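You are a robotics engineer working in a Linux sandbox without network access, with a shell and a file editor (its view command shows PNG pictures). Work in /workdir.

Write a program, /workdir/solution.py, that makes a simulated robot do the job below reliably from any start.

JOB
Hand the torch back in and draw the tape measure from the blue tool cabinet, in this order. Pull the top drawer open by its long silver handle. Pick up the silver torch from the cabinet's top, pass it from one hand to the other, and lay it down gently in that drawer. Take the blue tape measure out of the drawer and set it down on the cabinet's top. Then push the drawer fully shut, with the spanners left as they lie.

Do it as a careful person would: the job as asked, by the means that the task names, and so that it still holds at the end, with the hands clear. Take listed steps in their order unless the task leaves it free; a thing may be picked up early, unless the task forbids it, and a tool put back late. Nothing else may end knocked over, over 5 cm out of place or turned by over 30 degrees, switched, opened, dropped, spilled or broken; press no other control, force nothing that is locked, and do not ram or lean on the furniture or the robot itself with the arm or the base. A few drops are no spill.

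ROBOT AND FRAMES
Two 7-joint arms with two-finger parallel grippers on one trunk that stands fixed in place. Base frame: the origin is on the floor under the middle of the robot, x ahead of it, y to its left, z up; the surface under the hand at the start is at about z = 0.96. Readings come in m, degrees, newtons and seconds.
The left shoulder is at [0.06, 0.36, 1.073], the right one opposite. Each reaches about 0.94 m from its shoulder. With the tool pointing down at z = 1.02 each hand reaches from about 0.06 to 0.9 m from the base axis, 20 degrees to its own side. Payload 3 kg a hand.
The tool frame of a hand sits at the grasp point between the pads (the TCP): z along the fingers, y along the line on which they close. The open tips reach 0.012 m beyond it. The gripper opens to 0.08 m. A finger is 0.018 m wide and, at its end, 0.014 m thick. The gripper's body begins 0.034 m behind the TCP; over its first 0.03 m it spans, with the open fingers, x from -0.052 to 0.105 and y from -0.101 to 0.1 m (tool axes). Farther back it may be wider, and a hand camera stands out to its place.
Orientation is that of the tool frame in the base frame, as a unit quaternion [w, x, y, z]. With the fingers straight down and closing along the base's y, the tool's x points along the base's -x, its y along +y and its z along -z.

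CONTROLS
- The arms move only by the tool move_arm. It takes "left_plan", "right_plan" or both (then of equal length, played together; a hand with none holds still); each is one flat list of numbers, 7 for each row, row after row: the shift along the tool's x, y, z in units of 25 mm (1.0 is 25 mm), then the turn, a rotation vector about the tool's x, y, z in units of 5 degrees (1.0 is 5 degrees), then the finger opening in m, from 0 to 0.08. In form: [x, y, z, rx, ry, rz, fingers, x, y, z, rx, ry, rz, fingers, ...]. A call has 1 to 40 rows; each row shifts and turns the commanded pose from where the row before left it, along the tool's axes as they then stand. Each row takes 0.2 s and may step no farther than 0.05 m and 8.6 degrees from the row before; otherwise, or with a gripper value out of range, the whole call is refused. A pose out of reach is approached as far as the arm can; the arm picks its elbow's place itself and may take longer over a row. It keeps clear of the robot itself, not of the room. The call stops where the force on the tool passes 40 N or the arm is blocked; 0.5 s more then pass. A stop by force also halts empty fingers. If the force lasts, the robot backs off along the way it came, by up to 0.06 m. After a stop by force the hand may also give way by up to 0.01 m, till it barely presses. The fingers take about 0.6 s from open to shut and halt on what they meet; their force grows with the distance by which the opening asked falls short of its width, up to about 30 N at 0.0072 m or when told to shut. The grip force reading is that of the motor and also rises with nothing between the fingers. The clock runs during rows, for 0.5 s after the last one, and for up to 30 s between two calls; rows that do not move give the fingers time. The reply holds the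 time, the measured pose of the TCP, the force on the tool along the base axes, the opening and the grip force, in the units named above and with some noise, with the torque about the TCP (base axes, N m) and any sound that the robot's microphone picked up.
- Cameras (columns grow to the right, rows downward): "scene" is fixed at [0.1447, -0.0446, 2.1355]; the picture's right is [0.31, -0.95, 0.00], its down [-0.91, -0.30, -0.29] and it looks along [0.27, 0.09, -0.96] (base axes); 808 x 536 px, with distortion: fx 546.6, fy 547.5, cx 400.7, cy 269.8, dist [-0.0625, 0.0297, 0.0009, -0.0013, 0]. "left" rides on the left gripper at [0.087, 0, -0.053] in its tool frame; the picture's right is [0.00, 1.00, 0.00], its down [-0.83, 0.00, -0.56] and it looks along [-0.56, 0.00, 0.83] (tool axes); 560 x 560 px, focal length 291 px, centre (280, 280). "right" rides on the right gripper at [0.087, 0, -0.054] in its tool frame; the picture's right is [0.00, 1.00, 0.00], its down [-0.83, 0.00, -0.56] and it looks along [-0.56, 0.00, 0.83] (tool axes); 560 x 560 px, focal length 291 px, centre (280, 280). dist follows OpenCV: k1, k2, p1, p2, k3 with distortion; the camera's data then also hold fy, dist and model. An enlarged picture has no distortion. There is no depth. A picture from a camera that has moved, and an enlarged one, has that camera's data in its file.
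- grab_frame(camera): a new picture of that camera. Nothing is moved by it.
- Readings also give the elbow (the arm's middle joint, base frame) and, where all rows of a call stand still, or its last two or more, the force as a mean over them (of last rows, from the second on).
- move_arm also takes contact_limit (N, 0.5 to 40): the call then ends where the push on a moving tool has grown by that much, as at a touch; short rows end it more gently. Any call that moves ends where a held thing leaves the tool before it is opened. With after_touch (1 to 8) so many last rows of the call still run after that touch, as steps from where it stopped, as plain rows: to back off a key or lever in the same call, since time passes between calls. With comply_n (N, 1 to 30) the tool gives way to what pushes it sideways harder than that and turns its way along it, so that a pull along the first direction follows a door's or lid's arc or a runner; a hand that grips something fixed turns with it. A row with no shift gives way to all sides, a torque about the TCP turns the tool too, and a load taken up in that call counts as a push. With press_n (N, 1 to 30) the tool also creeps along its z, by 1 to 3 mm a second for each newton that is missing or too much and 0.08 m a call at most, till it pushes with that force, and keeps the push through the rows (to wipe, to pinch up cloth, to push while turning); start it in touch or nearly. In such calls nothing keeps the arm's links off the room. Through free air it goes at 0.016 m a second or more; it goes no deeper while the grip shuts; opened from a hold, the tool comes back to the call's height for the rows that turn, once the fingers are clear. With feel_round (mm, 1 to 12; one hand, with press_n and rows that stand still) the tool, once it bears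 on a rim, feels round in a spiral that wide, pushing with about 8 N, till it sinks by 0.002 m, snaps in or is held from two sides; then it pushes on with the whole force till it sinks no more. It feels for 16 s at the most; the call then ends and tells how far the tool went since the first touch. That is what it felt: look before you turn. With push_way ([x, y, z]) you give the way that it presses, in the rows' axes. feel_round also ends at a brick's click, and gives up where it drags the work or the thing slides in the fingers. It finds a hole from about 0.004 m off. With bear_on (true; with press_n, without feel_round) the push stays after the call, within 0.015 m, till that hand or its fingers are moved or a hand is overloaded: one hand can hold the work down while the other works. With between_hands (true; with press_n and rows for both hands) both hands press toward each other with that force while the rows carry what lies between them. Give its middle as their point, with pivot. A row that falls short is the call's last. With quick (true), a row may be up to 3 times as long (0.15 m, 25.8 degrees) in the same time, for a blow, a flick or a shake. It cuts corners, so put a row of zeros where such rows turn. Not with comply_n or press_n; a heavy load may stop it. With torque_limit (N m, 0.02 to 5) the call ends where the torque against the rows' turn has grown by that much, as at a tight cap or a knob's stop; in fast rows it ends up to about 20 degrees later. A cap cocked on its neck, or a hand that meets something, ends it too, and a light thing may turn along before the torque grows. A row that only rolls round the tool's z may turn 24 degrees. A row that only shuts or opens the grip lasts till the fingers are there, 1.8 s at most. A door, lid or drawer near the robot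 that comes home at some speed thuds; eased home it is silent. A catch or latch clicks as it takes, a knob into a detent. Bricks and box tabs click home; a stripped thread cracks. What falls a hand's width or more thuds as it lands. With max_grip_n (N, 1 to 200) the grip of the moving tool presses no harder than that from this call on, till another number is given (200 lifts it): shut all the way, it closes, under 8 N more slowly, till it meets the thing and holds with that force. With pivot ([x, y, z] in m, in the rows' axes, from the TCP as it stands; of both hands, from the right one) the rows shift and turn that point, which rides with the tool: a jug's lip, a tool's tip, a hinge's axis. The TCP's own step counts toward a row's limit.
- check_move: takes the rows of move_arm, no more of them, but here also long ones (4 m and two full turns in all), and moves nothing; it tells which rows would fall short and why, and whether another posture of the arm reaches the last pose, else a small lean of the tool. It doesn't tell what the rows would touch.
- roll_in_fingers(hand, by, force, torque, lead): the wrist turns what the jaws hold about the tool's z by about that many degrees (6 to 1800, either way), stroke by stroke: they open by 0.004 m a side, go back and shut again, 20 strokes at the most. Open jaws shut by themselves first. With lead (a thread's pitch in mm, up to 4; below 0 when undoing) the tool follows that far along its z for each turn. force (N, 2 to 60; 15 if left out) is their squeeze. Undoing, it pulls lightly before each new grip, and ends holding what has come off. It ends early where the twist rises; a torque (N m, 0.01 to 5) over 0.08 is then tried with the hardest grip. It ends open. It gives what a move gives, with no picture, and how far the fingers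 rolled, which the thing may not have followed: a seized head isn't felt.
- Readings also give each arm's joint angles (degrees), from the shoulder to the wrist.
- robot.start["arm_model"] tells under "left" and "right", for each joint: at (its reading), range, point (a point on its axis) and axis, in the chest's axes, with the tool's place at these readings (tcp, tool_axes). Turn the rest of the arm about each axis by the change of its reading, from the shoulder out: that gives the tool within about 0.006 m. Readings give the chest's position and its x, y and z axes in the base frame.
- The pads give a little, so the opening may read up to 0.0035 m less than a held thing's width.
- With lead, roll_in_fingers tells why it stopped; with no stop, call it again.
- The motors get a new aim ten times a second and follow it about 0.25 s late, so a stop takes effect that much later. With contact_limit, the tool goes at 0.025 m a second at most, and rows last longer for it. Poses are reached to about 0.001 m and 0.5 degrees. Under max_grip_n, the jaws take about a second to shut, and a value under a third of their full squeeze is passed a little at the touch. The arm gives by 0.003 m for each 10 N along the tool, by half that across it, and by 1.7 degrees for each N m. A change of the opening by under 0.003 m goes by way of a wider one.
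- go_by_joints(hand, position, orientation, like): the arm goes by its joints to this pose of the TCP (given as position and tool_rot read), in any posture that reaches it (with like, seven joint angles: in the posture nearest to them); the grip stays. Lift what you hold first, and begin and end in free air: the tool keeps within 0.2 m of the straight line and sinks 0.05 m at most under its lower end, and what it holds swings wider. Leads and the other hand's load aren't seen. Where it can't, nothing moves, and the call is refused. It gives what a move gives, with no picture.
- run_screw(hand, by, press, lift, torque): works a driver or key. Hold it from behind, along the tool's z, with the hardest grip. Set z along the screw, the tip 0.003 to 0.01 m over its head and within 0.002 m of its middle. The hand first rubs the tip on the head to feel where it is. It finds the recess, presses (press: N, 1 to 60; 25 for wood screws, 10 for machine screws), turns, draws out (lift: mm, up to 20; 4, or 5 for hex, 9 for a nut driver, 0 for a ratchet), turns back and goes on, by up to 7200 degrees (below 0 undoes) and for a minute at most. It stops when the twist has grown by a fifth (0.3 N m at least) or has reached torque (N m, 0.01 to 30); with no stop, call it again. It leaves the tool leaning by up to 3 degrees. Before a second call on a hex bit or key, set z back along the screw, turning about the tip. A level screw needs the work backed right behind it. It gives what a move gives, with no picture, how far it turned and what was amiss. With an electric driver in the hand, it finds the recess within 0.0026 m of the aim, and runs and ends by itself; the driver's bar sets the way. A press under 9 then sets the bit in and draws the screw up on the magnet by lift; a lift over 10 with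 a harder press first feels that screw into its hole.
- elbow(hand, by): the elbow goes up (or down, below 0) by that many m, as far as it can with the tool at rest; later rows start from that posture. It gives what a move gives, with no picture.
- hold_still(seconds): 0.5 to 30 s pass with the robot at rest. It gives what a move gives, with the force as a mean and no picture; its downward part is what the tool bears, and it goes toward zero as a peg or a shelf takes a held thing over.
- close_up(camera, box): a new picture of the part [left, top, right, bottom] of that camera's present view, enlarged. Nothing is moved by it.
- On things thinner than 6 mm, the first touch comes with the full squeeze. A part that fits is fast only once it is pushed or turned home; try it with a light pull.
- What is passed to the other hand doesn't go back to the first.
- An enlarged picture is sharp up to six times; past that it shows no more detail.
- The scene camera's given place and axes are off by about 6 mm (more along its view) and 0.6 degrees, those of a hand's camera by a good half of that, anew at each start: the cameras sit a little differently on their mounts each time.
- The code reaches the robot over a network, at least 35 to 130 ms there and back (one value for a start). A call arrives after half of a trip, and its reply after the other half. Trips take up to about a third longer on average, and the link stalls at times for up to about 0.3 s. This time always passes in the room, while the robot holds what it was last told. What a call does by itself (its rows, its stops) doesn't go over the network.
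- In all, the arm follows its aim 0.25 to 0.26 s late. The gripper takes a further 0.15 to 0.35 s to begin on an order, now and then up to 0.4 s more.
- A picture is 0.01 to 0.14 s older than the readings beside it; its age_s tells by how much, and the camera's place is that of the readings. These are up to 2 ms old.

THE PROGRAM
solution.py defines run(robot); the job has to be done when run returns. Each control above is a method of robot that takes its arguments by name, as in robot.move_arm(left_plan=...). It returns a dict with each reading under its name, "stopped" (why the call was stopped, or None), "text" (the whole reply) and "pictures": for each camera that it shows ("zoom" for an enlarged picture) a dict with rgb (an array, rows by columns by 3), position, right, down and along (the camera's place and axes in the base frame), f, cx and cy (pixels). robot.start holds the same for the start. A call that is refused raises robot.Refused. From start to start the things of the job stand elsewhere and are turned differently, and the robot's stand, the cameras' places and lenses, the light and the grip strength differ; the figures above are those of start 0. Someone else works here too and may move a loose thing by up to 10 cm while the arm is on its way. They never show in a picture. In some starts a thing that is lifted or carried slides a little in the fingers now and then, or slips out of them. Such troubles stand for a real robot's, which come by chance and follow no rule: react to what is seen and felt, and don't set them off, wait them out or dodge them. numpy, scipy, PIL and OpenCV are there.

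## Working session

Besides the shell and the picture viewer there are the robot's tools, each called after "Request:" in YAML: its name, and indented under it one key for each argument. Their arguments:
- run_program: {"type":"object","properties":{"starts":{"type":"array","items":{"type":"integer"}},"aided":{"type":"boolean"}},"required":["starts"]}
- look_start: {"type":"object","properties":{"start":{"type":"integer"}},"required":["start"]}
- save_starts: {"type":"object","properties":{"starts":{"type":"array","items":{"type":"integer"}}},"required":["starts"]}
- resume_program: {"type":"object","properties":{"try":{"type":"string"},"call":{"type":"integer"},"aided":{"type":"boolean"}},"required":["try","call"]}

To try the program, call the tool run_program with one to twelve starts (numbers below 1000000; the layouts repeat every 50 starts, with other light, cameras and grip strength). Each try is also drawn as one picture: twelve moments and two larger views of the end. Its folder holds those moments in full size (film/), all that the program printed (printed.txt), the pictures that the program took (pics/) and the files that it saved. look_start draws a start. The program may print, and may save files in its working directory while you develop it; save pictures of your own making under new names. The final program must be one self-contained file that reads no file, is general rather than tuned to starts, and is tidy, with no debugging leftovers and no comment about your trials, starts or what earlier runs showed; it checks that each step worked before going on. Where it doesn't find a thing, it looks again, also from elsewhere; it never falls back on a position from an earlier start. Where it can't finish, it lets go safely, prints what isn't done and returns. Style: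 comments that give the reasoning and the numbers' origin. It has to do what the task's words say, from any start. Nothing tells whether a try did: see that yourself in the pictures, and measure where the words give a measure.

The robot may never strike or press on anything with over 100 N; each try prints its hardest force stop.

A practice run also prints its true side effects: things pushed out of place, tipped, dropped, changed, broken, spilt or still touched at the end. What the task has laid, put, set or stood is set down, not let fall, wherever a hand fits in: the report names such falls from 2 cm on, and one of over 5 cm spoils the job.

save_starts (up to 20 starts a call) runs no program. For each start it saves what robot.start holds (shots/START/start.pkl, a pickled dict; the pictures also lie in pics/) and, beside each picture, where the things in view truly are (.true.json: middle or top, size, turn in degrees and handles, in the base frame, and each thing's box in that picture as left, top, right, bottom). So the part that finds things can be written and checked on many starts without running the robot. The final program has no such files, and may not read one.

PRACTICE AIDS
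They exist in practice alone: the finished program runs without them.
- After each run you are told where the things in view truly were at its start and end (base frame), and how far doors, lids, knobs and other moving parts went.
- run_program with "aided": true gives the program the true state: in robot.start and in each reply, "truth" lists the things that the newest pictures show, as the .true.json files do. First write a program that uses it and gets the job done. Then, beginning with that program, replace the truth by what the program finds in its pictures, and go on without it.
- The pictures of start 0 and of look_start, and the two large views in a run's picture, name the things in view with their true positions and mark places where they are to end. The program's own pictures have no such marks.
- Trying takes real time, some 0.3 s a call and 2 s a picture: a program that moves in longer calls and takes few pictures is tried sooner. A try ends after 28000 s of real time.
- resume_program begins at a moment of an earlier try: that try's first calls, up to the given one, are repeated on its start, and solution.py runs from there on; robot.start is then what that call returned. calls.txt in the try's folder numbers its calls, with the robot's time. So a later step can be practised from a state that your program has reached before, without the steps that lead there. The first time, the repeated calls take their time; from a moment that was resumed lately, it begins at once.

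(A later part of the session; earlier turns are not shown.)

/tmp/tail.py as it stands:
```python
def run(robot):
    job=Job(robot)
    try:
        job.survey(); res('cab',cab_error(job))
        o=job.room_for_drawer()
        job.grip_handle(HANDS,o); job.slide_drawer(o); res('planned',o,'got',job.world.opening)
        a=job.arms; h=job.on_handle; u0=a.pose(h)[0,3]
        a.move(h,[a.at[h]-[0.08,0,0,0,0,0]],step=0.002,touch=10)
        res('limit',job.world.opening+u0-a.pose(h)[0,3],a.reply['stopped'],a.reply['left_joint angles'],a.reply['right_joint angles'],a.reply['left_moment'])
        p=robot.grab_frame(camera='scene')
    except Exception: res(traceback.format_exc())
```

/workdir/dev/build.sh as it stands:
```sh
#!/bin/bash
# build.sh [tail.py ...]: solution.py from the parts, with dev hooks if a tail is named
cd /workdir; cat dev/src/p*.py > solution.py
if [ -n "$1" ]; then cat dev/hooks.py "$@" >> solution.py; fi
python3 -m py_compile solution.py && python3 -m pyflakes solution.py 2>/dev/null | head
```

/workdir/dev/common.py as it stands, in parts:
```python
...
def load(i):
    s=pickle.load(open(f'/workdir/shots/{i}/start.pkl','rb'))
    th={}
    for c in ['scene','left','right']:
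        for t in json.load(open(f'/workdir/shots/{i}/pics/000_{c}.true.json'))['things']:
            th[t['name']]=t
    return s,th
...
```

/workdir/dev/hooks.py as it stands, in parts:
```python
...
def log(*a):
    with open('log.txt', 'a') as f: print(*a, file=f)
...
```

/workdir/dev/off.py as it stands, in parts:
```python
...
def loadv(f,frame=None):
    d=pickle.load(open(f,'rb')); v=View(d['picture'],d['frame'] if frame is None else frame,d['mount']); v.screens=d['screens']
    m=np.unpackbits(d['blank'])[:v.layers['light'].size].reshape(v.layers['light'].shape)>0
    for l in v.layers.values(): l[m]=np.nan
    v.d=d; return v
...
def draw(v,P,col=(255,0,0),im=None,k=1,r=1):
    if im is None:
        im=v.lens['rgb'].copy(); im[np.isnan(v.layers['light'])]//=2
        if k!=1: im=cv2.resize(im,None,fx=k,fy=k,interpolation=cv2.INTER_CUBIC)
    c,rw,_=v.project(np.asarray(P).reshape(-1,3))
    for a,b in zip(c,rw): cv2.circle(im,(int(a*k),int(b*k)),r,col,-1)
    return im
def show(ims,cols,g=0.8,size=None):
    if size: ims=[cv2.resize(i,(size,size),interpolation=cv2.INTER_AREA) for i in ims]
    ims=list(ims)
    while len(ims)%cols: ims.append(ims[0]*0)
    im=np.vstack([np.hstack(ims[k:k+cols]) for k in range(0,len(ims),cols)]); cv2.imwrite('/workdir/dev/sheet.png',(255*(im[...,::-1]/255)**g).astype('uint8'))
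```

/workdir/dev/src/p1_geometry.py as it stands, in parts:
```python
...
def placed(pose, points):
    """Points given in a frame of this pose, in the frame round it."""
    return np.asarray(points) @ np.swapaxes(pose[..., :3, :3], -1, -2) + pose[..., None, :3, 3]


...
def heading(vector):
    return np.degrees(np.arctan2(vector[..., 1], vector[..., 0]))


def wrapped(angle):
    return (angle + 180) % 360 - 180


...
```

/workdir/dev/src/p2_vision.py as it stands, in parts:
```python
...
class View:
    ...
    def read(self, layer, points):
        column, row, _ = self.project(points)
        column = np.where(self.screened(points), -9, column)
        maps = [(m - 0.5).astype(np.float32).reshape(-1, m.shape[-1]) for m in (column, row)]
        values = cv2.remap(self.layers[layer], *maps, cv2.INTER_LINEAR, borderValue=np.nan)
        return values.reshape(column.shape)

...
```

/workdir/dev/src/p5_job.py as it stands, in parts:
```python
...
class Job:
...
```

```bash
cd /workdir; cat dev/hooks.py dev/tail.py dev/off.py dev/lg dev/sheet.py; ls runs; ls runs/017_start10 | head -50
```

```text
# ======== DEV HOOKS ========
import pickle, time, traceback, copy
np.set_printoptions(precision=3, suppress=True, linewidth=200)
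DEV = {'n': 0, 'truth': {}, 't0': time.time(), 'job': None}
def log(*a):
    with open('log.txt', 'a') as f: print(*a, file=f)
def res(*a):
    log('RES', *a)
    with open('res.txt', 'a') as f: print(*a, file=f)
def true_spot(name):
    t = DEV['truth'].get(name)
    if t is None: return None
    F = DEV['job'].arms.from_base
    return np.r_[placed(F, [t['centre']])[0], wrapped(t.get('yaw', 0) + heading(F[:3, 0])), t.get('tilt', 0)]
class Spy:
    def __init__(s, r):
        s.r, s.start, s.Refused = r, r.start, r.Refused; s.calls = 0; s.note(r.start)
    def note(s, rep):
        DEV['last'] = rep.get('truth')
        for t in rep.get('truth') or []: DEV['truth'][t['name']] = t
    def __getattr__(s, k):
        def call(**kw):
            rep = getattr(s.r, k)(**kw); s.calls += 1; s.note(rep)
            if k == 'check_move':
                if 'every row' not in rep['text']: log('  #%d check' % s.calls, list(kw)[0][:1], rep['text'].split('(', 1)[-1][:150])
            elif k == 'move_arm':
                h = 'left' if 'left_plan' in kw else 'right'; j = DEV['job']
                w, x, y, z = rep[h + '_tool_rot']; P = shift(*rep[h + '_position']); P[:3, :3] = Rotation.from_quat([x, y, z, w]).as_matrix()
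                st = stance_of(j.arms.from_base @ P) if j else 0
                log('#%d t%.0f %s n%d' % (s.calls, rep['time_s'], h[0].upper(), len(kw[h + '_plan']) // 7), st[:3], st[3:].round(), 'w%.4f' % rep[h + '_gripper_width'], 'F', rep[h + '_ft_force'],
                    'q', np.round(rep[h + '_joint angles']).astype(int), 'T%s' % kw['contact_limit'] if 'contact_limit' in kw else '', (rep['stopped'] or '')[:130], 'SHORT' if 'out of reach' in rep['text'] else '',
                    [l for l in rep['text'].split('\n') if 'sound' in l or 'heard' in l][:1] or '')
            return rep
        return call
_view = Job.view
def _spy_view(self, hand, **kw):
    v = _view(self, hand, **kw); DEV['n'] += 1
    d = dict(picture={k: x for k, x in v.lens.items()}, frame=self.arms.from_base, mount=self.arms.mount[hand], screens=v.screens, hand=hand, opening=self.world.opening,
             blank=np.packbits(np.isnan(v.layers['light'])), truth=DEV.get('last'), pose={h: self.arms.pose(h) for h in HANDS}, load={h: tuple(l) if l else None for h, l in self.arms.load.items()},
             where=[f.name for f in traceback.extract_stack()[-8:-1]])
    pickle.dump(d, open('v%02d.pkl' % DEV['n'], 'wb')); log('  view v%02d' % DEV['n'], hand, 'zoom' if kw else '', d['where'][-3:])
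    return v
Job.view = _spy_view
def _wrap_find(name):
    f = globals()[name]
    def g(*a, **k):
        t = time.time(); out = f(*a, **k)
        if name == 'find_spanners': log('  ', name, [np.r_[p[:2, 3], heading(p[:3, 0])] for p in out], '%.1fs' % (time.time() - t))
        else:
            tn = {'find_torch': 'torch', 'find_tape': 'tape measure', 'find_oil_can': 'oil can', 'find_jug': 'measuring jug'}[name]
            log('  ', name, np.r_[out[0][:3, 3], heading(out[0][:3, 0])], 'q%.2f' % out[1], 'true', true_spot(tn), '%.1fs' % (time.time() - t))
        return out
    globals()[name] = g
for _n in ('find_torch', 'find_tape', 'find_oil_can', 'find_jug', 'find_spanners'): _wrap_find(_n)
FIND.update(torch=find_torch, tape=find_tape)
_init = Job.__init__
def _spy_init(self, robot):
    _init(self, Spy(robot)); DEV['job'] = self
Job.__init__ = _spy_init
def cab_error(job):
    t = DEV['truth'].get('tool cabinet top')
    if t:
        D = job.arms.from_base @ flat_pose([*t['top'][:2], t['yaw'] + 90], 0) @ shift(-0.23)
        return np.r_[D[:2, 3] * 1000, heading(D[:3, 0])].round(2)
def _trace(cls, name):
    f = getattr(cls, name)
    def g(self, *a, **k):
        log('>>', name, [x for x in a if isinstance(x, (str, tuple)) and len(str(x)) < 30], 'wall %.0f' % (time.time() - DEV['t0']))
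        out = f(self, *a, **k)
        if name == 'reach_for': log('<< grasp', out[0].hand, 'cost %.2f' % out[0].cost, out[0].stance, 'open %.3f' % out[0].opening, 'w', out[0].load.width, 'firm', out[0].firm)
        if name == 'look_again':
            p = self.world.things.get(a[1]); log('<< now', None if p is None else np.r_[p[:3, 3], heading(p[:3, 0])], 'true', true_spot({'tape': 'tape measure'}.get(a[1], a[1])))
        if name == 'torch_has_slid':
            p = self.arms.pose(a[0]) @ self.arms.load[a[0]].grip; log('<< slid', out, np.r_[p[:3, 3], heading(p[:3, 0]), np.degrees(np.arcsin(p[2, 0]))], 'true', true_spot('torch'))
        return out
    setattr(cls, name, g)
for _n in ('open_drawer', 'look_in_drawer', 'hand_in_torch', 'draw_tape', 'shut_drawer', 'look_for', 'reach_for', 'look_again', 'torch_has_slid', 'set_down', 'pass_torch', 'after_drop', 'leave'): _trace(Job, _n)
_note = Job.note
def _spy_note(self, name, pose, q):
    log('   note', name, 'q%.2f' % q); return _note(self, name, pose, q)
Job.note = _spy_note
_run = run
def run(robot):
    try: _run(robot); res('END')
    except Exception: res(traceback.format_exc()[-900:])
    res('cab', cab_error(DEV['job']), 'wall %.0f' % (time.time() - DEV['t0']))
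import sys,time,pickle,glob,os; sys.path.insert(0,'/workdir/dev')
exec(''.join(open(f).read() for f in sorted(glob.glob('/workdir/dev/src/p*.py'))))
np.set_printoptions(precision=3,suppress=True,linewidth=200)
def loadv(f,frame=None):
    d=pickle.load(open(f,'rb')); v=View(d['picture'],d['frame'] if frame is None else frame,d['mount']); v.screens=d['screens']
    m=np.unpackbits(d['blank'])[:v.layers['light'].size].reshape(v.layers['light'].shape)>0
    for l in v.layers.values(): l[m]=np.nan
    v.d=d; return v
def tr(v,name):
    return [t for t in (v.d['truth'] or []) if t['name']==name]
def true_frame(v):
    t=tr(v,'tool cabinet top')[0]; return np.linalg.inv(flat_pose([*t['top'][:2],t['yaw']+90],0)@shift(-0.23))
def draw(v,P,col=(255,0,0),im=None,k=1,r=1):
    if im is None:
        im=v.lens['rgb'].copy(); im[np.isnan(v.layers['light'])]//=2
        if k!=1: im=cv2.resize(im,None,fx=k,fy=k,interpolation=cv2.INTER_CUBIC)
    c,rw,_=v.project(np.asarray(P).reshape(-1,3))
    for a,b in zip(c,rw): cv2.circle(im,(int(a*k),int(b*k)),r,col,-1)
    return im
def show(ims,cols,g=0.8,size=None):
    if size: ims=[cv2.resize(i,(size,size),interpolation=cv2.INTER_AREA) for i in ims]
    ims=list(ims)
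    while len(ims)%cols: ims.append(ims[0]*0)
    im=np.vstack([np.hstack(ims[k:k+cols]) for k in range(0,len(ims),cols)]); cv2.imwrite('/workdir/dev/sheet.png',(255*(im[...,::-1]/255)**g).astype('uint8'))
#!/bin/bash
# lg START [from-pattern]: compact log of the last run of that start
d=$(ls -d /workdir/runs/*_start$1 | tail -1); sed -n "/${2:-.}/,\$p" $d/log.txt | grep -v '^  view' | sed -E 's/ +/ /g; s/\[ /[/g; s/ \]/]/g; s/stopped in row ([0-9]+) \((left|right) hand\)/STOP\1/; s/; the commanded.*//; s/the force on the tool changed by as much as was asked/touch/' | cut -c1-${3:-200}
import sys,cv2,numpy as np
# usage: sheet.py cols size gamma files...
cols=int(sys.argv[1]); sz=int(sys.argv[2]); g=float(sys.argv[3]); ims=[]
for f in sys.argv[4:]:
    im=cv2.imread(f); s=sz/max(im.shape[:2]); im=cv2.resize(im,None,fx=s,fy=s,interpolation=cv2.INTER_AREA if s<1 else cv2.INTER_CUBIC)
    im=(255*(im/255.)**g).astype('uint8')
    cv2.putText(im,'/'.join(f.split('/')[-3:])[-40:],(3,12),0,0.4,(0,255,255),1); ims.append(im)
H=max(i.shape[0] for i in ims); W=max(i.shape[1] for i in ims)
rows=(len(ims)+cols-1)//cols; out=np.zeros((rows*H,cols*W,3),'uint8')
for k,i in enumerate(ims): out[k//cols*H:k//cols*H+i.shape[0],k%cols*W:k%cols*W+i.shape[1]]=i
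cv2.imwrite('/workdir/dev/sheet.png',out)
004_start0
005_start0
006_start0
007_start1
007_start14
007_start19
007_start6
008_start19
009_start6
010_start0
010_start30
010_start48
011_start0
011_start10
011_start11
011_start14
011_start17
011_start2
011_start23
011_start25
011_start27
011_start30
011_start48
011_start8
012_start33
013_start43
014_start0
014_start2
014_start8
015_start0
016_start0
016_start2
016_start8
017_start10
calls.txt
film
film.png
log.txt
pics
printed.txt
res.txt
solution.py
v01.pkl
v02.pkl
v03.pkl
v04.pkl
v05.pkl
v06.pkl
v07.pkl
v08.pkl
v09.pkl
v10.pkl
v11.pkl
v12.pkl
v13.pkl
v14.pkl
v15.pkl
v16.pkl
v17.pkl
v18.pkl
v19.pkl
```

```bash
cd /workdir; dev/lg 10 | cut -c1-220 | tail -60
```

```text
#33 t71 R n5 [0.225 0.037 1.035] [-3. 0. 87.] w0.0800 F [-0.4, -0.7, 0.7] q [9 34 30 80 -19 73 -46] T6 
>> look_again ['right', 'torch'] wall 44
 note torch q0.81
<< now [0.229 0.095 0.979 -93.368] true [0.23 0.094 0.982 -93.113 0.]
#35 t73 R n7 [0.225 0.037 1.004] [-3. 0. 87.] w0.0800 F [0.4, 0.3, -0.2] q [7 36 32 82 -21 69 -45] T6 
>> look_again ['right', 'torch'] wall 46
 note torch q0.75
<< now [0.228 0.097 0.979 -92.209] true [0.23 0.094 0.982 -93.113 0.]
#37 t74 R n5 [0.224 0.039 0.985] [-3. 0. 87.] w0.0800 F [-0.6, 1.0, 0.0] q [8 37 31 84 -22 67 -44] T6 
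#38 t76 R n3 [0.224 0.039 0.985] [-3. 0. 87.] w0.0434 F [0.4, 0.6, 0.9] q [8 36 31 84 -22 67 -44] 
>> leave ['right'] wall 48
#39 t77 R n2 [0.225 0.039 0.99] [-3. 0. 87.] w0.0434 F [0.5, 0.2, -0.8] q [8 36 31 83 -22 68 -44] 
#40 t80 R n9 [0.225 0.042 1.06] [-3. 0. 87.] w0.0434 F [0.4, 0.3, -2.3] q [9 34 32 76 -20 77 -46] 
>> pass_torch ['right'] wall 50
>> torch_has_slid ['right'] wall 51
<< slid True [0.23 0.115 1.029 -93.23 28.556] true [0.23 0.097 1.057 -95.113 0.]
#43 t86 R n22 [0.075 0.034 1.029] [41. -22. -10.] w0.0434 F [-0.3, -0.2, -2.7] q [-2 -1 43 135 87 16 -29] 
#45 t93 L n32 [0.181 0.092 1.097] [-40. 3. -176.] w0.0797 F [0.1, 0.5, 0.0] q [133 -84 -77 106 -58 67 -117] 
>> torch_has_slid ['right'] wall 61
<< slid True [0.13 0.017 1.044 162.773 -14.39] true [0.129 0.02 1.04 163.887 47.]
#49 t101 L n32 [-0.084 0.642 1.301] [-0. -0. 19.] w0.0797 F [0.8, 0.7, -0.7] q [39 -53 -42 111 -34 110 17] 
>> torch_has_slid ['right'] wall 66
<< slid True [0.162 0.027 1.032 -177.609 5.457] true [0.129 0.02 1.04 163.887 47.]
#52 t109 R n30 [0.244 0.101 1.026] [41. 11. 170.] w0.0434 F [1.1, 0.4, -2.1] q [-5 44 44 81 16 56 -151] 
#54 t113 L n18 [0.156 0.195 1.095] [-45. 14. -21.] w0.0797 F [0.0, 1.1, -0.2] q [114 -47 -90 114 -1 61 1] 
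>> torch_has_slid ['right'] wall 75
<< slid True [0.133 0.109 1.06 -10.849 -9.059] true [0.189 0.108 1.041 -5.113 43.]
#58 t118 L n18 [-0.084 0.64 1.301] [-0. -0. 19.] w0.0797 F [-0.7, 0.3, 0.0] q [39 -52 -42 111 -34 109 16] 
>> torch_has_slid ['right'] wall 79
<< slid True [0.133 0.127 1.037 -17.391 -0.442] true [0.189 0.108 1.041 -5.113 43.]
#61 t121 R n6 [0.283 0.077 1.029] [45. -2. 161.] w0.0434 F [-0.1, 0.0, -2.5] q [-8 43 44 86 19 42 -151] 
#63 t126 L n18 [0.187 0.192 1.101] [-38. 18. -30.] w0.0797 F [0.5, 1.0, 0.2] q [125 -46 -98 101 -4 72 -4] 
>> torch_has_slid ['right'] wall 86
<< slid True [0.192 0.098 1.051 -21.503 -4.537] true [0.23 0.093 1.039 -15.113 45.]
#67 t130 L n18 [-0.084 0.639 1.301] [-0. 0. 19.] w0.0797 F [0.1, 0.4, -0.1] q [38 -52 -42 111 -33 109 16] 
>> torch_has_slid ['right'] wall 90
<< slid True [0.196 0.115 1.033 -29.083 3.685] true [0.231 0.093 1.039 -15.113 45.]
#70 t134 R n8 [0.249 0.1 1.029] [44. 13. 179.] w0.0433 F [0.4, 0.2, -2.1] q [-8 47 47 79 15 56 -160] 
#72 t138 L n18 [0.138 0.177 1.103] [-41. 6. -12.] w0.0797 F [-0.4, -0.8, -0.3] q [107 -37 -84 122 4 52 6] 
>> torch_has_slid ['right'] wall 97
<< slid True [0.159 0.093 1.051 -3.243 -5.42] true [0.194 0.1 1.039 2.887 46.]
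RES Traceback (most recent call last):
 File "solution.py", line 1585, in run
 try: _run(robot); res('END')
 ~~~~^^^^^^^
 File "solution.py", line 1498, in run
 job.hand_in_torch()
 ~~~~~~~~~~~~~~~~~^^
 File "solution.py", line 1570, in g
 out = f(self, *a, **k)
 File "solution.py", line 1459, in hand_in_torch
 self.pass_torch(hand)
 ~~~~~~~~~~~~~~~^^^^^^
 File "solution.py", line 1570, in g
 out = f(self, *a, **k)
 File "solution.py", line 1444, in pass_torch
 raise Stuck("the torch could not be passed to the other hand")
<run_path>.Stuck: the torch could not be passed to the other hand

RES cab [0.4 0.89 -0.11] wall 97
```

```bash
cd /workdir; grep -n "view v" runs/017_start10/log.txt | head -20; cat > dev/t1.py <<'E'
exec(open('/workdir/dev/off.py').read())
ims=[]
for n in (8,9,10,11,12,13):
    v=loadv('/workdir/runs/017_start10/v%02d.pkl'%n)
    ims.append(draw(v,np.zeros((1,3))))
    print(n,v.d['hand'],v.d['where'][-2:])
show(ims,3,size=560)
E
python3 dev/t1.py
```

```text
4:  view v01 left  ['survey', 'views_of_top', 'view_from']
6:  view v02 right  ['survey', 'views_of_top', 'view_from']
25:  view v03 right  ['look_in_drawer', 'views_of_drawer', 'view_from']
27:  view v04 right  ['look_in_drawer', 'views_of_drawer', 'view_from']
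35:  view v05 right zoom ['close_in', 'g', 'look_again']
40:  view v06 right zoom ['close_in', 'g', 'look_again']
45:  view v07 right zoom ['close_in', 'g', 'look_again']
54:  view v08 right  ['hand_in_torch', 'g', 'pass_torch']
59:  view v09 left  ['hand_in_torch', 'g', 'pass_torch']
60:  view v10 right  ['hand_in_torch', 'g', 'pass_torch']
64:  view v11 right  ['hand_in_torch', 'g', 'pass_torch']
69:  view v12 left  ['hand_in_torch', 'g', 'pass_torch']
70:  view v13 right  ['hand_in_torch', 'g', 'pass_torch']
74:  view v14 right  ['hand_in_torch', 'g', 'pass_torch']
79:  view v15 left  ['hand_in_torch', 'g', 'pass_torch']
80:  view v16 right  ['hand_in_torch', 'g', 'pass_torch']
84:  view v17 right  ['hand_in_torch', 'g', 'pass_torch']
89:  view v18 left  ['hand_in_torch', 'g', 'pass_torch']
90:  view v19 right  ['hand_in_torch', 'g', 'pass_torch']
8 right ['g', 'pass_torch']
9 left ['g', 'pass_torch']
10 right ['g', 'pass_torch']
11 right ['g', 'pass_torch']
12 left ['g', 'pass_torch']
13 right ['g', 'pass_torch']
```

View /workdir/dev/sheet.png

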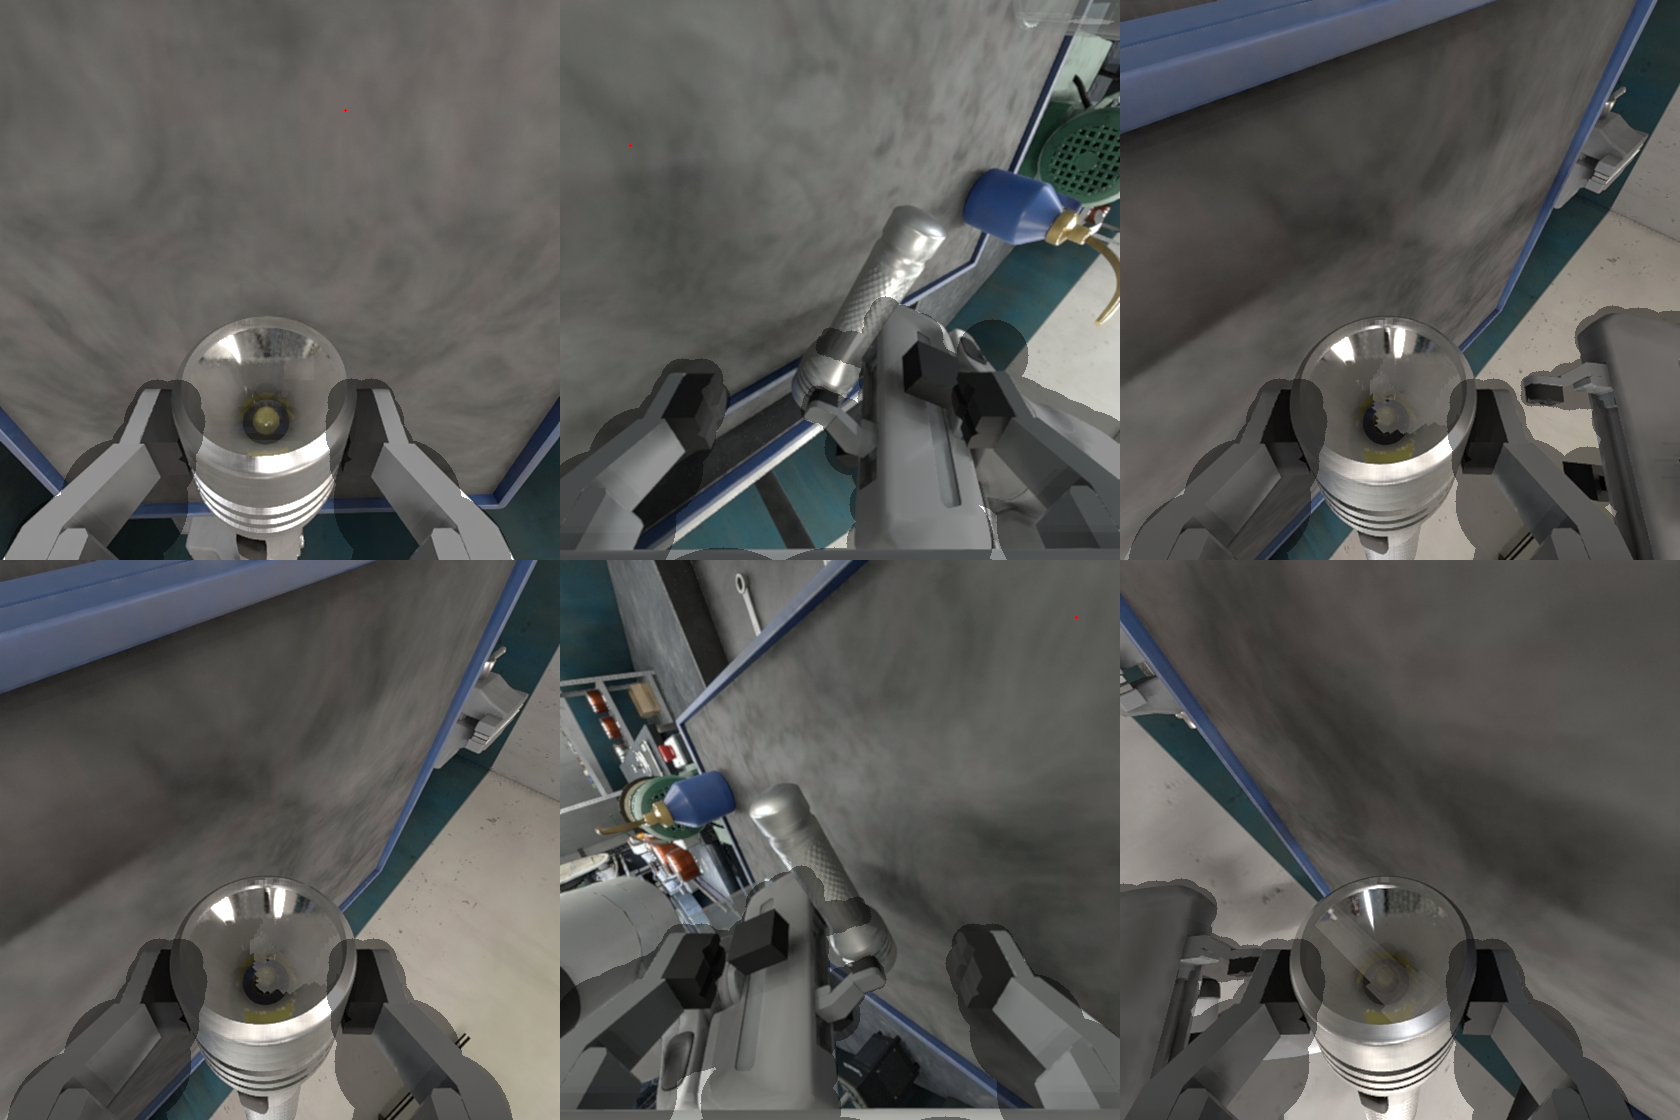

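```bash
cd /workdir; python3 - <<'E'
import re
h=open('dev/hooks.py').read()
h=h.replace("""                    [l for l in rep['text'].split('\\n') if 'sound' in l or 'heard' in l][:1] or '')
""","""                    [l for l in rep['text'].split('\\n') if 'sound' in l or 'heard' in l][:1] or '')
                if j and j.arms.load[h] and rep.get('truth'):
                    ld = j.arms.load[h]; t = [t for t in rep['truth'] if t['name'].startswith(ld.name)]
                    if t:
                        e = (placed(np.linalg.inv(P), [t[0]['centre']])[0] - ld.grip[:3, 3]) * 1000
                        log('     inhand', e.round(1), 'yaw', round(wrapped(t[0].get('yaw', 0) - heading((P @ ld.grip)[:3, 0])), 1), 'tilt', t[0].get('tilt'), 'M', rep[h + '_moment'], 'pics', list(rep.get('pictures') or []))
""")
open('dev/hooks.py','w').write(h)
E
cat > dev/noslide.py <<'E'
def _no(self, hand, views): return False
Job.torch_has_slid = _no
E
dev/build.sh dev/noslide.py dev/tail.py; cat dev/tail.py
```

```text
_run = run
def run(robot):
    try: _run(robot); res('END')
    except Exception: res(traceback.format_exc()[-900:])
    res('cab', cab_error(DEV['job']), 'wall %.0f' % (time.time() - DEV['t0']))
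```

Request:
run_program:
  starts: [10]
  aided: true

```text
start 10: the program ran to its end; ended at 341 s after 190 calls; force stops 0; side effects: none; picture: runs/018_start10/film.png
truly, at the start (base frame, m): top tool cabinet drawer middle [0.571, -0.04, 0.872], slid to 0.0 (shut 0.0, open 0.375); torch middle [0.669, 0.054, 0.982], turned -93.0 degrees; tool cabinet top top [0.67, -0.04, 0.96], turned -90.0 degrees; oil can middle [0.57, -0.285, 1.053], turned -80.0 degrees; measuring jug middle [0.8, -0.28, 1.032], turned -60.0 degrees
truly, at the end (base frame, m): top tool cabinet drawer middle [0.571, -0.04, 0.872], slid to -0.0 (shut 0.0, open 0.375); tape measure middle [0.624, -0.039, 0.993], turned 153.0 degrees; tool cabinet top top [0.67, -0.04, 0.96], turned -90.0 degrees; polisher switch middle [0.465, -0.72, 0.933], turned to 0.0 degrees (shut 0.0, open 90.0)
truly, parts that move: top tool cabinet drawer slides from 0 (shut) to 375 (open) mm: 0 at the start, 0 to 267.2 on the way, -0 at the end; polisher switch turns from 0 (shut) to 90 (open) degrees: 0 at the start, 0 to 0 on the way, 0 at the end
the torch slipped out of the left hand; looking for it
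the torch slipped out of the left hand; looking for it
```

```bash
cd /workdir; dev/lg 10 pass_torch 190 | head -150
```

```text
>> pass_torch ['right'] wall 49
#43 t85 R n16 [0.174 0.088 1.029] [41. 16. 21.] w0.0433 F [-0.1, -0.3, -1.6] q [-6 31 40 97 30 56 -9] 
 inhand [0.4 -1.6 -3.3] yaw -2.8 tilt 44 M [-0.08, 0.08, 0.02] pics []
#45 t91 L n30 [0.23 0.181 1.096] [-39. -12. -159.] w0.0797 F [0.1, 0.1, -0.3] q [122 -83 -78 111 -66 59 -107] 
#48 t96 L n18 [0.248 0.123 1.029] [-39. -13. -159.] w0.0797 F [0.8, -0.3, -0.2] q [130 -82 -88 107 -69 50 -106] T5 
#49 t98 L n3 [0.248 0.123 1.029] [-39. -13. -159.] w0.0283 F [-0.5, 0.5, 0.4] q [130 -82 -88 107 -69 50 -106] 
#50 t99 R n3 [0.173 0.088 1.029] [41. 16. 21.] w0.0800 F [0.5, -0.3, 0.3] q [-6 31 40 97 30 56 -9] 
#51 t101 R n7 [0.196 0.03 1.095] [41. 16. 21.] w0.0800 F [-0.7, 0.2, -0.1] q [-11 26 39 92 30 67 -9] 
#53 t108 R n32 [-0.144 -0.615 1.3] [-0. 0. -31.] w0.0800 F [-0.9, 1.0, -0.8] q [-25 -32 -18 114 -9 96 -10] 
>> set_down ['left'] wall 67
#55 t115 L n28 [0.02 0.084 1.019] [-9. -7. -33.] w0.0001 F [-0.5, -0.1, 0.3] q [121 -41 -78 135 -50 54 39] STOP23: the held thing left the tool
 inhand [-95.9 52.8 53.9] yaw -35.9 tilt 36 M [0.06, -0.08, 0.0] pics []
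>> after_drop [] wall 71
>> leave ['left'] wall 71
#56 t117 L n10 [0.021 0.086 1.089] [-9. -7. -33.] w0.0200 F [0.1, 0.1, -0.2] q [116 -42 -69 130 -44 63 36] 
>> leave ['right'] wall 72
#57 t120 R n10 [-0.144 -0.615 1.37] [-0. -0. -31.] w0.0800 F [-0.3, 0.5, 0.3] q [-24 -27 -18 99 -8 106 -12] 
>> look_for ['torch', 'left'] wall 73
#59 t121 R n5 [-0.145 -0.616 1.302] [-0. 0. -31.] w0.0800 F [-0.3, -0.4, -0.2] q [-25 -32 -18 114 -10 97 -10] 
#61 t125 L n10 [0.091 0.139 1.335] [-6. -3. -6.] w0.0797 F [-0.7, -0.6, 0.4] q [124 -28 -71 84 -26 98 43] 
 #63 check l row 6: the arm is stretched; short by 0.047 m and 3.0 degrees; no clear posture reaches the last pose from here)
 #64 check l row 6: the arm is stretched; short by 0.047 m and 3.0 degrees; no clear posture reaches the last pose from here)
 #65 check l row 6: the arm is stretched; short by 0.047 m and 3.0 degrees; no clear posture reaches the last pose from here)
#67 t128 L n8 [0.091 -0.019 1.334] [-9. -3. -8.] w0.0797 F [0.0, 0.2, 0.4] q [82 23 -61 61 27 99 23] 
 find_torch [0.153 0.054 0.979 -66.092] q0.85 true [0.155 0.055 0.981 -69.063 36.] 1.9s
 note torch q0.85
>> reach_for ['torch', ('left',)] wall 80
#70 t133 L n12 [0.142 0.079 1.052] [-1. -1. -66.] w0.0660 F [0.6, 0.2, 0.0] q [82 20 -56 106 19 63 -47] 
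<< grasp left cost 0.15 [0.142 0.076 0.982 -1.075 -0.477 -66.091] open 0.066 w 0.03 firm True
>> look_again ['left', 'torch'] wall 82
 note torch q0.82
<< now [0.154 0.051 0.979 -66.629] true [0.155 0.055 0.981 -69.063 36.]
#72 t134 L n1 [0.145 0.076 1.052] [-1. -1. -66.] w0.0660 F [-0.7, -1.0, 0.1] q [82 20 -56 105 20 63 -47] T6 
#73 t136 L n8 [0.145 0.076 1.011] [-1. -1. -66.] w0.0660 F [-0.3, -0.3, 0.5] q [80 23 -53 108 22 59 -49] T6 
>> look_again ['left', 'torch'] wall 84
 note torch q0.84
<< now [0.154 0.048 0.979 -67.676] true [0.155 0.055 0.981 -69.063 36.]
#75 t138 L n7 [0.145 0.073 0.981] [-1. -1. -66.] w0.0660 F [-0.2, -0.1, 0.2] q [79 26 -52 109 26 56 -51] T6 
#76 t140 L n3 [0.145 0.073 0.981] [-1. -1. -66.] w0.0288 F [0.1, 1.1, -0.7] q [79 26 -52 109 26 56 -51] 
>> leave ['left'] wall 86
#77 t141 L n2 [0.145 0.073 0.985] [-1. -1. -66.] w0.0288 F [0.4, 0.4, -2.6] q [79 26 -52 109 25 56 -51] 
 inhand [4.5 2.3 -2.5] yaw -2.9 tilt 36 M [0.05, 0.06, -0.03] pics []
#78 t143 L n8 [0.145 0.073 1.056] [-1. -1. -66.] w0.0288 F [-0.2, -1.0, -2.7] q [82 21 -56 104 20 64 -47] 
 inhand [4.8 2.4 -2.2] yaw -2.9 tilt 36 M [0.08, 0.04, 0.01] pics []
>> set_down ['left'] wall 88
#80 t148 L n12 [-0.139 0.09 1.018] [0. -1. 1.] w0.0000 F [0.3, -1.0, -0.1] q [88 -28 -36 151 -21 54 70] 
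 inhand [22.1 -21. 140.5] yaw -4.0 tilt 33 M [0.02, 0.02, -0.01] pics []
>> after_drop [] wall 92
>> leave ['left'] wall 92
#81 t150 L n10 [-0.138 0.092 1.088] [0. -1. 1.] w0.0201 F [-0.2, -0.2, 0.4] q [88 -34 -32 144 -20 66 70] 
>> leave ['right'] wall 92
#82 t153 R n10 [-0.144 -0.616 1.371] [-0. -0. -31.] w0.0800 F [-0.8, -0.5, 0.6] q [-24 -26 -18 99 -8 106 -12] 
>> look_for ['torch', 'left'] wall 93
#84 t154 R n5 [-0.144 -0.615 1.302] [-0. 0. -31.] w0.0800 F [0.5, -0.2, 0.2] q [-25 -32 -18 114 -9 96 -10] 
#86 t158 L n12 [0.088 0.139 1.334] [-6. -3. -5.] w0.0801 F [0.7, -0.4, -0.4] q [95 -9 -61 86 -5 93 29] 
 #88 check l row 5: the arm is stretched; short by 0.005 m and 0.0 degrees; no clear posture reaches the last pose from here)
 #89 check l row 5: the arm is stretched; short by 0.005 m and 0.0 degrees; no clear posture reaches the last pose from here)
 #90 check l row 5: the arm is stretched; short by 0.005 m and 0.0 degrees; no clear posture reaches the last pose from here)
#92 t160 L n8 [0.088 -0.019 1.334] [-9. -3. -8.] w0.0801 F [-0.9, -0.5, 0.3] q [83 22 -60 62 26 98 23] 
 find_torch [0.146 -0.351 0.979 124.557] q0.44 true [-0.134 0.069 0.874 -3.063 36.] 2.0s
 note torch q0.44
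#95 t166 L n12 [-0.155 0.111 1.19] [-4. 5. -4.] w0.0801 F [-0.7, 1.0, -0.9] q [95 -44 -33 134 -16 83 66] 
 find_torch [-0.134 0.073 0.871 -3.759] q0.87 true [-0.134 0.069 0.874 -3.063 36.] 0.9s
 note torch q0.87
>> reach_for ['torch', ('left',)] wall 103
#98 t169 L n8 [-0.143 0.074 1.019] [1. 11. -4.] w0.0662 F [0.5, 0.2, -0.6] q [103 -27 -50 144 -13 62 60] 
<< grasp left cost 0.54 [-0.158 0.074 0.874 0.733 11.146 -3.765] open 0.066 w 0.03 firm True
>> look_again ['left', 'torch'] wall 105
 note torch q0.86
<< now [-0.13 0.072 0.871 -4.545] true [-0.134 0.069 0.874 -3.063 36.]
#100 t173 L n16 [-0.139 0.074 0.942] [1. 11. -4.] w0.0662 F [-0.1, -0.4, -0.1] q [108 -16 -58 148 -7 48 53] T6 
>> look_again ['left', 'torch'] wall 107
 note torch q0.81
<< now [-0.129 0.069 0.871 -6.037] true [-0.134 0.069 0.874 -3.063 36.]
#102 t175 L n8 [-0.146 0.072 0.903] [1. 11. -4.] w0.0662 F [-0.4, 0.3, -0.5] q [115 -8 -64 150 2 41 47] T6 
>> look_again ['left', 'torch'] wall 108
 note torch q0.82
<< now [-0.13 0.071 0.871 -5.3] true [-0.134 0.069 0.874 -3.063 36.]
#104 t177 L n7 [-0.151 0.073 0.874] [1. 11. -4.] w0.0662 F [-0.2, -1.4, -0.3] q [118 1 -65 151 15 37 37] T6 
#105 t179 L n3 [-0.151 0.073 0.874] [1. 11. -4.] w0.0295 F [0.1, -0.8, -0.4] q [118 1 -65 151 15 37 37] 
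>> leave ['left'] wall 110
#106 t180 L n2 [-0.152 0.074 0.878] [1. 11. -4.] w0.0295 F [0.0, -0.4, -1.5] q [118 -1 -65 152 12 37 39] 
 inhand [6.8 -1.7 -1.3] yaw 0.7 tilt 36 M [0.0, 0.07, 0.01] pics []
#107 t184 L n16 [-0.139 0.073 1.017] [1. 11. -4.] w0.0295 F [-0.2, 0.5, -2.6] q [104 -26 -51 143 -13 61 60] 
 inhand [6.6 -1.8 -1.8] yaw 0.7 tilt 36 M [0.01, 0.07, 0.0] pics []
>> set_down ['left'] wall 113
#109 t186 L n4 [-0.137 0.098 1.016] [-0. 11. 2.] w0.0295 F [0.3, -0.4, -2.6] q [99 -30 -50 147 -15 62 65] 
 inhand [6.6 -1.5 -1.3] yaw 0.8 tilt 36 M [0.01, 0.09, -0.01] pics []
#111 t192 L n30 [-0.136 0.098 0.88] [-1. 11. 2.] w0.0295 F [0.5, 0.2, -1.7] q [118 -7 -71 154 4 36 47] T4 
 inhand [7.2 -1.7 -1.] yaw 0.8 tilt 35 M [-0.04, 0.04, -0.01] pics []
#112 t194 L n10 [-0.137 0.098 0.875] [-0. 11. 2.] w0.0295 F [-0.3, -0.5, -1.6] q [120 -5 -72 154 8 35 44] T3 STOP6: touch
 inhand [6.5 -2.2 -1.2] yaw 0.8 tilt 36 M [-0.02, 0.09, 0.02] pics []
#113 t196 L n3 [-0.137 0.098 0.875] [-0. 11. 2.] w0.0490 F [-0.9, -0.1, -0.2] q [120 -5 -72 154 8 35 44] 
>> leave ['left'] wall 121
#114 t199 L n16 [-0.122 0.098 1.019] [-0. 11. 2.] w0.0490 F [0.0, 0.1, -0.8] q [99 -29 -51 145 -15 62 63] 
>> look_again ['left', 'torch'] wall 122
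 note torch q0.86
 find_torch [-0.119 0.099 0.871 2.232] q0.86 true [-0.12 0.096 0.874 2.937 36.] 1.2s
 note torch q0.86
<< now [-0.119 0.099 0.871 2.232] true [-0.12 0.096 0.874 2.937 36.]
>> draw_tape [] wall 124
>> reach_for ['tape', ('left', 'right')] wall 124
#118 t204 L n10 [-0.173 -0.141 1.018] [3. 6. -31.] w0.0723 F [0.3, 0.3, -0.5] q [117 17 -53 111 20 65 24] 
<< grasp left cost 0.32 [-0.182 -0.137 0.898 2.521 5.806 -30.908] open 0.072 w 0.036 firm True
>> look_again ['left', 'tape'] wall 127
 note tape q0.30
 find_tape [-0.226 -0.11 0.885 -34.029] q0.21 true [-0.185 -0.137 0.886 145.937 1.] 3.2s
 note tape q0.21
<< now None true [-0.185 -0.137 0.886 145.937 1.]
>> look_for ['tape', 'left'] wall 131
#122 t212 L n18 [0.09 0.137 1.333] [-6. -3. -6.] w0.0801 F [-0.4, -0.5, 0.0] q [111 -15 -70 85 -12 94 34] 
 #124 check l row 5: the arm is stretched; short by 0.006 m and 0.0 degrees; no clear posture reaches the last pose from here)
 #125 check l row 5: the arm is stretched; short by 0.006 m and 0.0 degrees; no clear posture reaches the last pose from here)
 #126 check l row 5: the arm is stretched; short by 0.006 m and 0.0 degrees; no clear posture reaches the last pose from here)
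#128 t215 L n8 [0.091 -0.019 1.334] [-9. -3. -8.] w0.0801 F [0.0, 1.3, 0.9] q [83 24 -63 61 28 99 22] 
 find_tape [0.093 -0.317 0.993 112.943] q-0.12 true [-0.185 -0.137 0.886 145.937 1.] 3.3s
 note tape q-0.12
#131 t222 L n12 [-0.156 0.11 1.191] [-4. 5. -4.] w0.0801 F [0.8, -0.5, 0.0] q [99 -46 -36 134 -19 84 70] 
 find_tape [-0.183 -0.137 0.885 149.452] q0.46 true [-0.185 -0.137 0.886 145.937 1.] 2.1s
 note tape q0.46
>> reach_for ['tape', ('left', 'right')] wall 145
#134 t232 L n30 [-0.176 -0.139 1.018] [2. 4. 152.] w0.0720 F [0.3, -0.3, -0.2] q [94 11 -27 114 9 60 -144] 
<< grasp left cost 0.26 [-0.182 -0.138 0.897 1.589 3.736 152.103] open 0.072 w 0.036 firm True
>> look_again ['left', 'tape'] wall 149
 note tape q0.14
 find_tape [-0.18 -0.14 0.885 147.167] q0.32 true [-0.185 -0.137 0.886 145.937 1.] 3.0s
 note tape q0.32
<< now None true [-0.185 -0.137 0.886 145.937 1.]
>> look_for ['tape', 'left'] wall 153
#138 t243 L n30 [0.09 0.137 1.335] [-6. -3. -5.] w0.0798 F [-0.3, -0.2, 0.2] q [66 -4 -36 85 1 93 25] 
 #140 check l row 5: the arm is stretched; short by 0.007 m and 0.0 degrees; no clear posture reaches the last pose from here)
 #141 check l row 5: the arm is stretched; short by 0.007 m and 0.0 degrees; no clear posture reaches the last pose from here)
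 #142 check l row 5: the arm is stretched; short by 0.007 m and 0.0 degrees; no clear posture reaches the last pose from here)
#144 t245 L n8 [0.091 -0.02 1.334] [-9. -3. -8.] w0.0798 F [-0.7, -1.3, 0.5] q [68 17 -37 62 16 96 28] 
 find_tape [0.085 -0.301 0.993 -73.687] q-0.18 true [-0.185 -0.137 0.886 145.937 1.] 3.0s
 note tape q-0.18
#147 t251 L n12 [-0.154 0.11 1.19] [-4. 5. -4.] w0.0798 F [-0.1, 0.2, -0.7] q [77 -38 -21 134 -7 81 57] 
 find_tape [-0.183 -0.137 0.885 150.621] q0.45 true [-0.185 -0.137 0.886 145.937 1.] 1.8s
 note tape q0.45
>> reach_for ['tape', ('left', 'right')] wall 167
#150 t257 L n12 [-0.178 -0.139 1.019] [1. 3. -27.] w0.0721 F [-0.2, 0.5, 0.5] q [86 10 -18 114 6 59 38] 
<< grasp left cost 0.24 [-0.182 -0.138 0.897 1.239 2.848 -26.993] open 0.072 w 0.036 firm True
>> look_again ['left', 'tape'] wall 170
 note tape q0.31
 find_tape [-0.182 -0.138 0.885 148.957] q0.65 true [-0.185 -0.137 0.886 145.937 1.] 3.1s
 note tape q0.65
<< now [-0.182 -0.138 0.885 148.957] true [-0.185 -0.137 0.886 145.937 1.]
#153 t264 L n11 [-0.177 -0.141 0.967] [1. 3. -27.] w0.0721 F [0.0, 0.4, -0.2] q [88 14 -20 117 9 53 36] T6 
>> look_again ['left', 'tape'] wall 176
 note tape q0.30
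```

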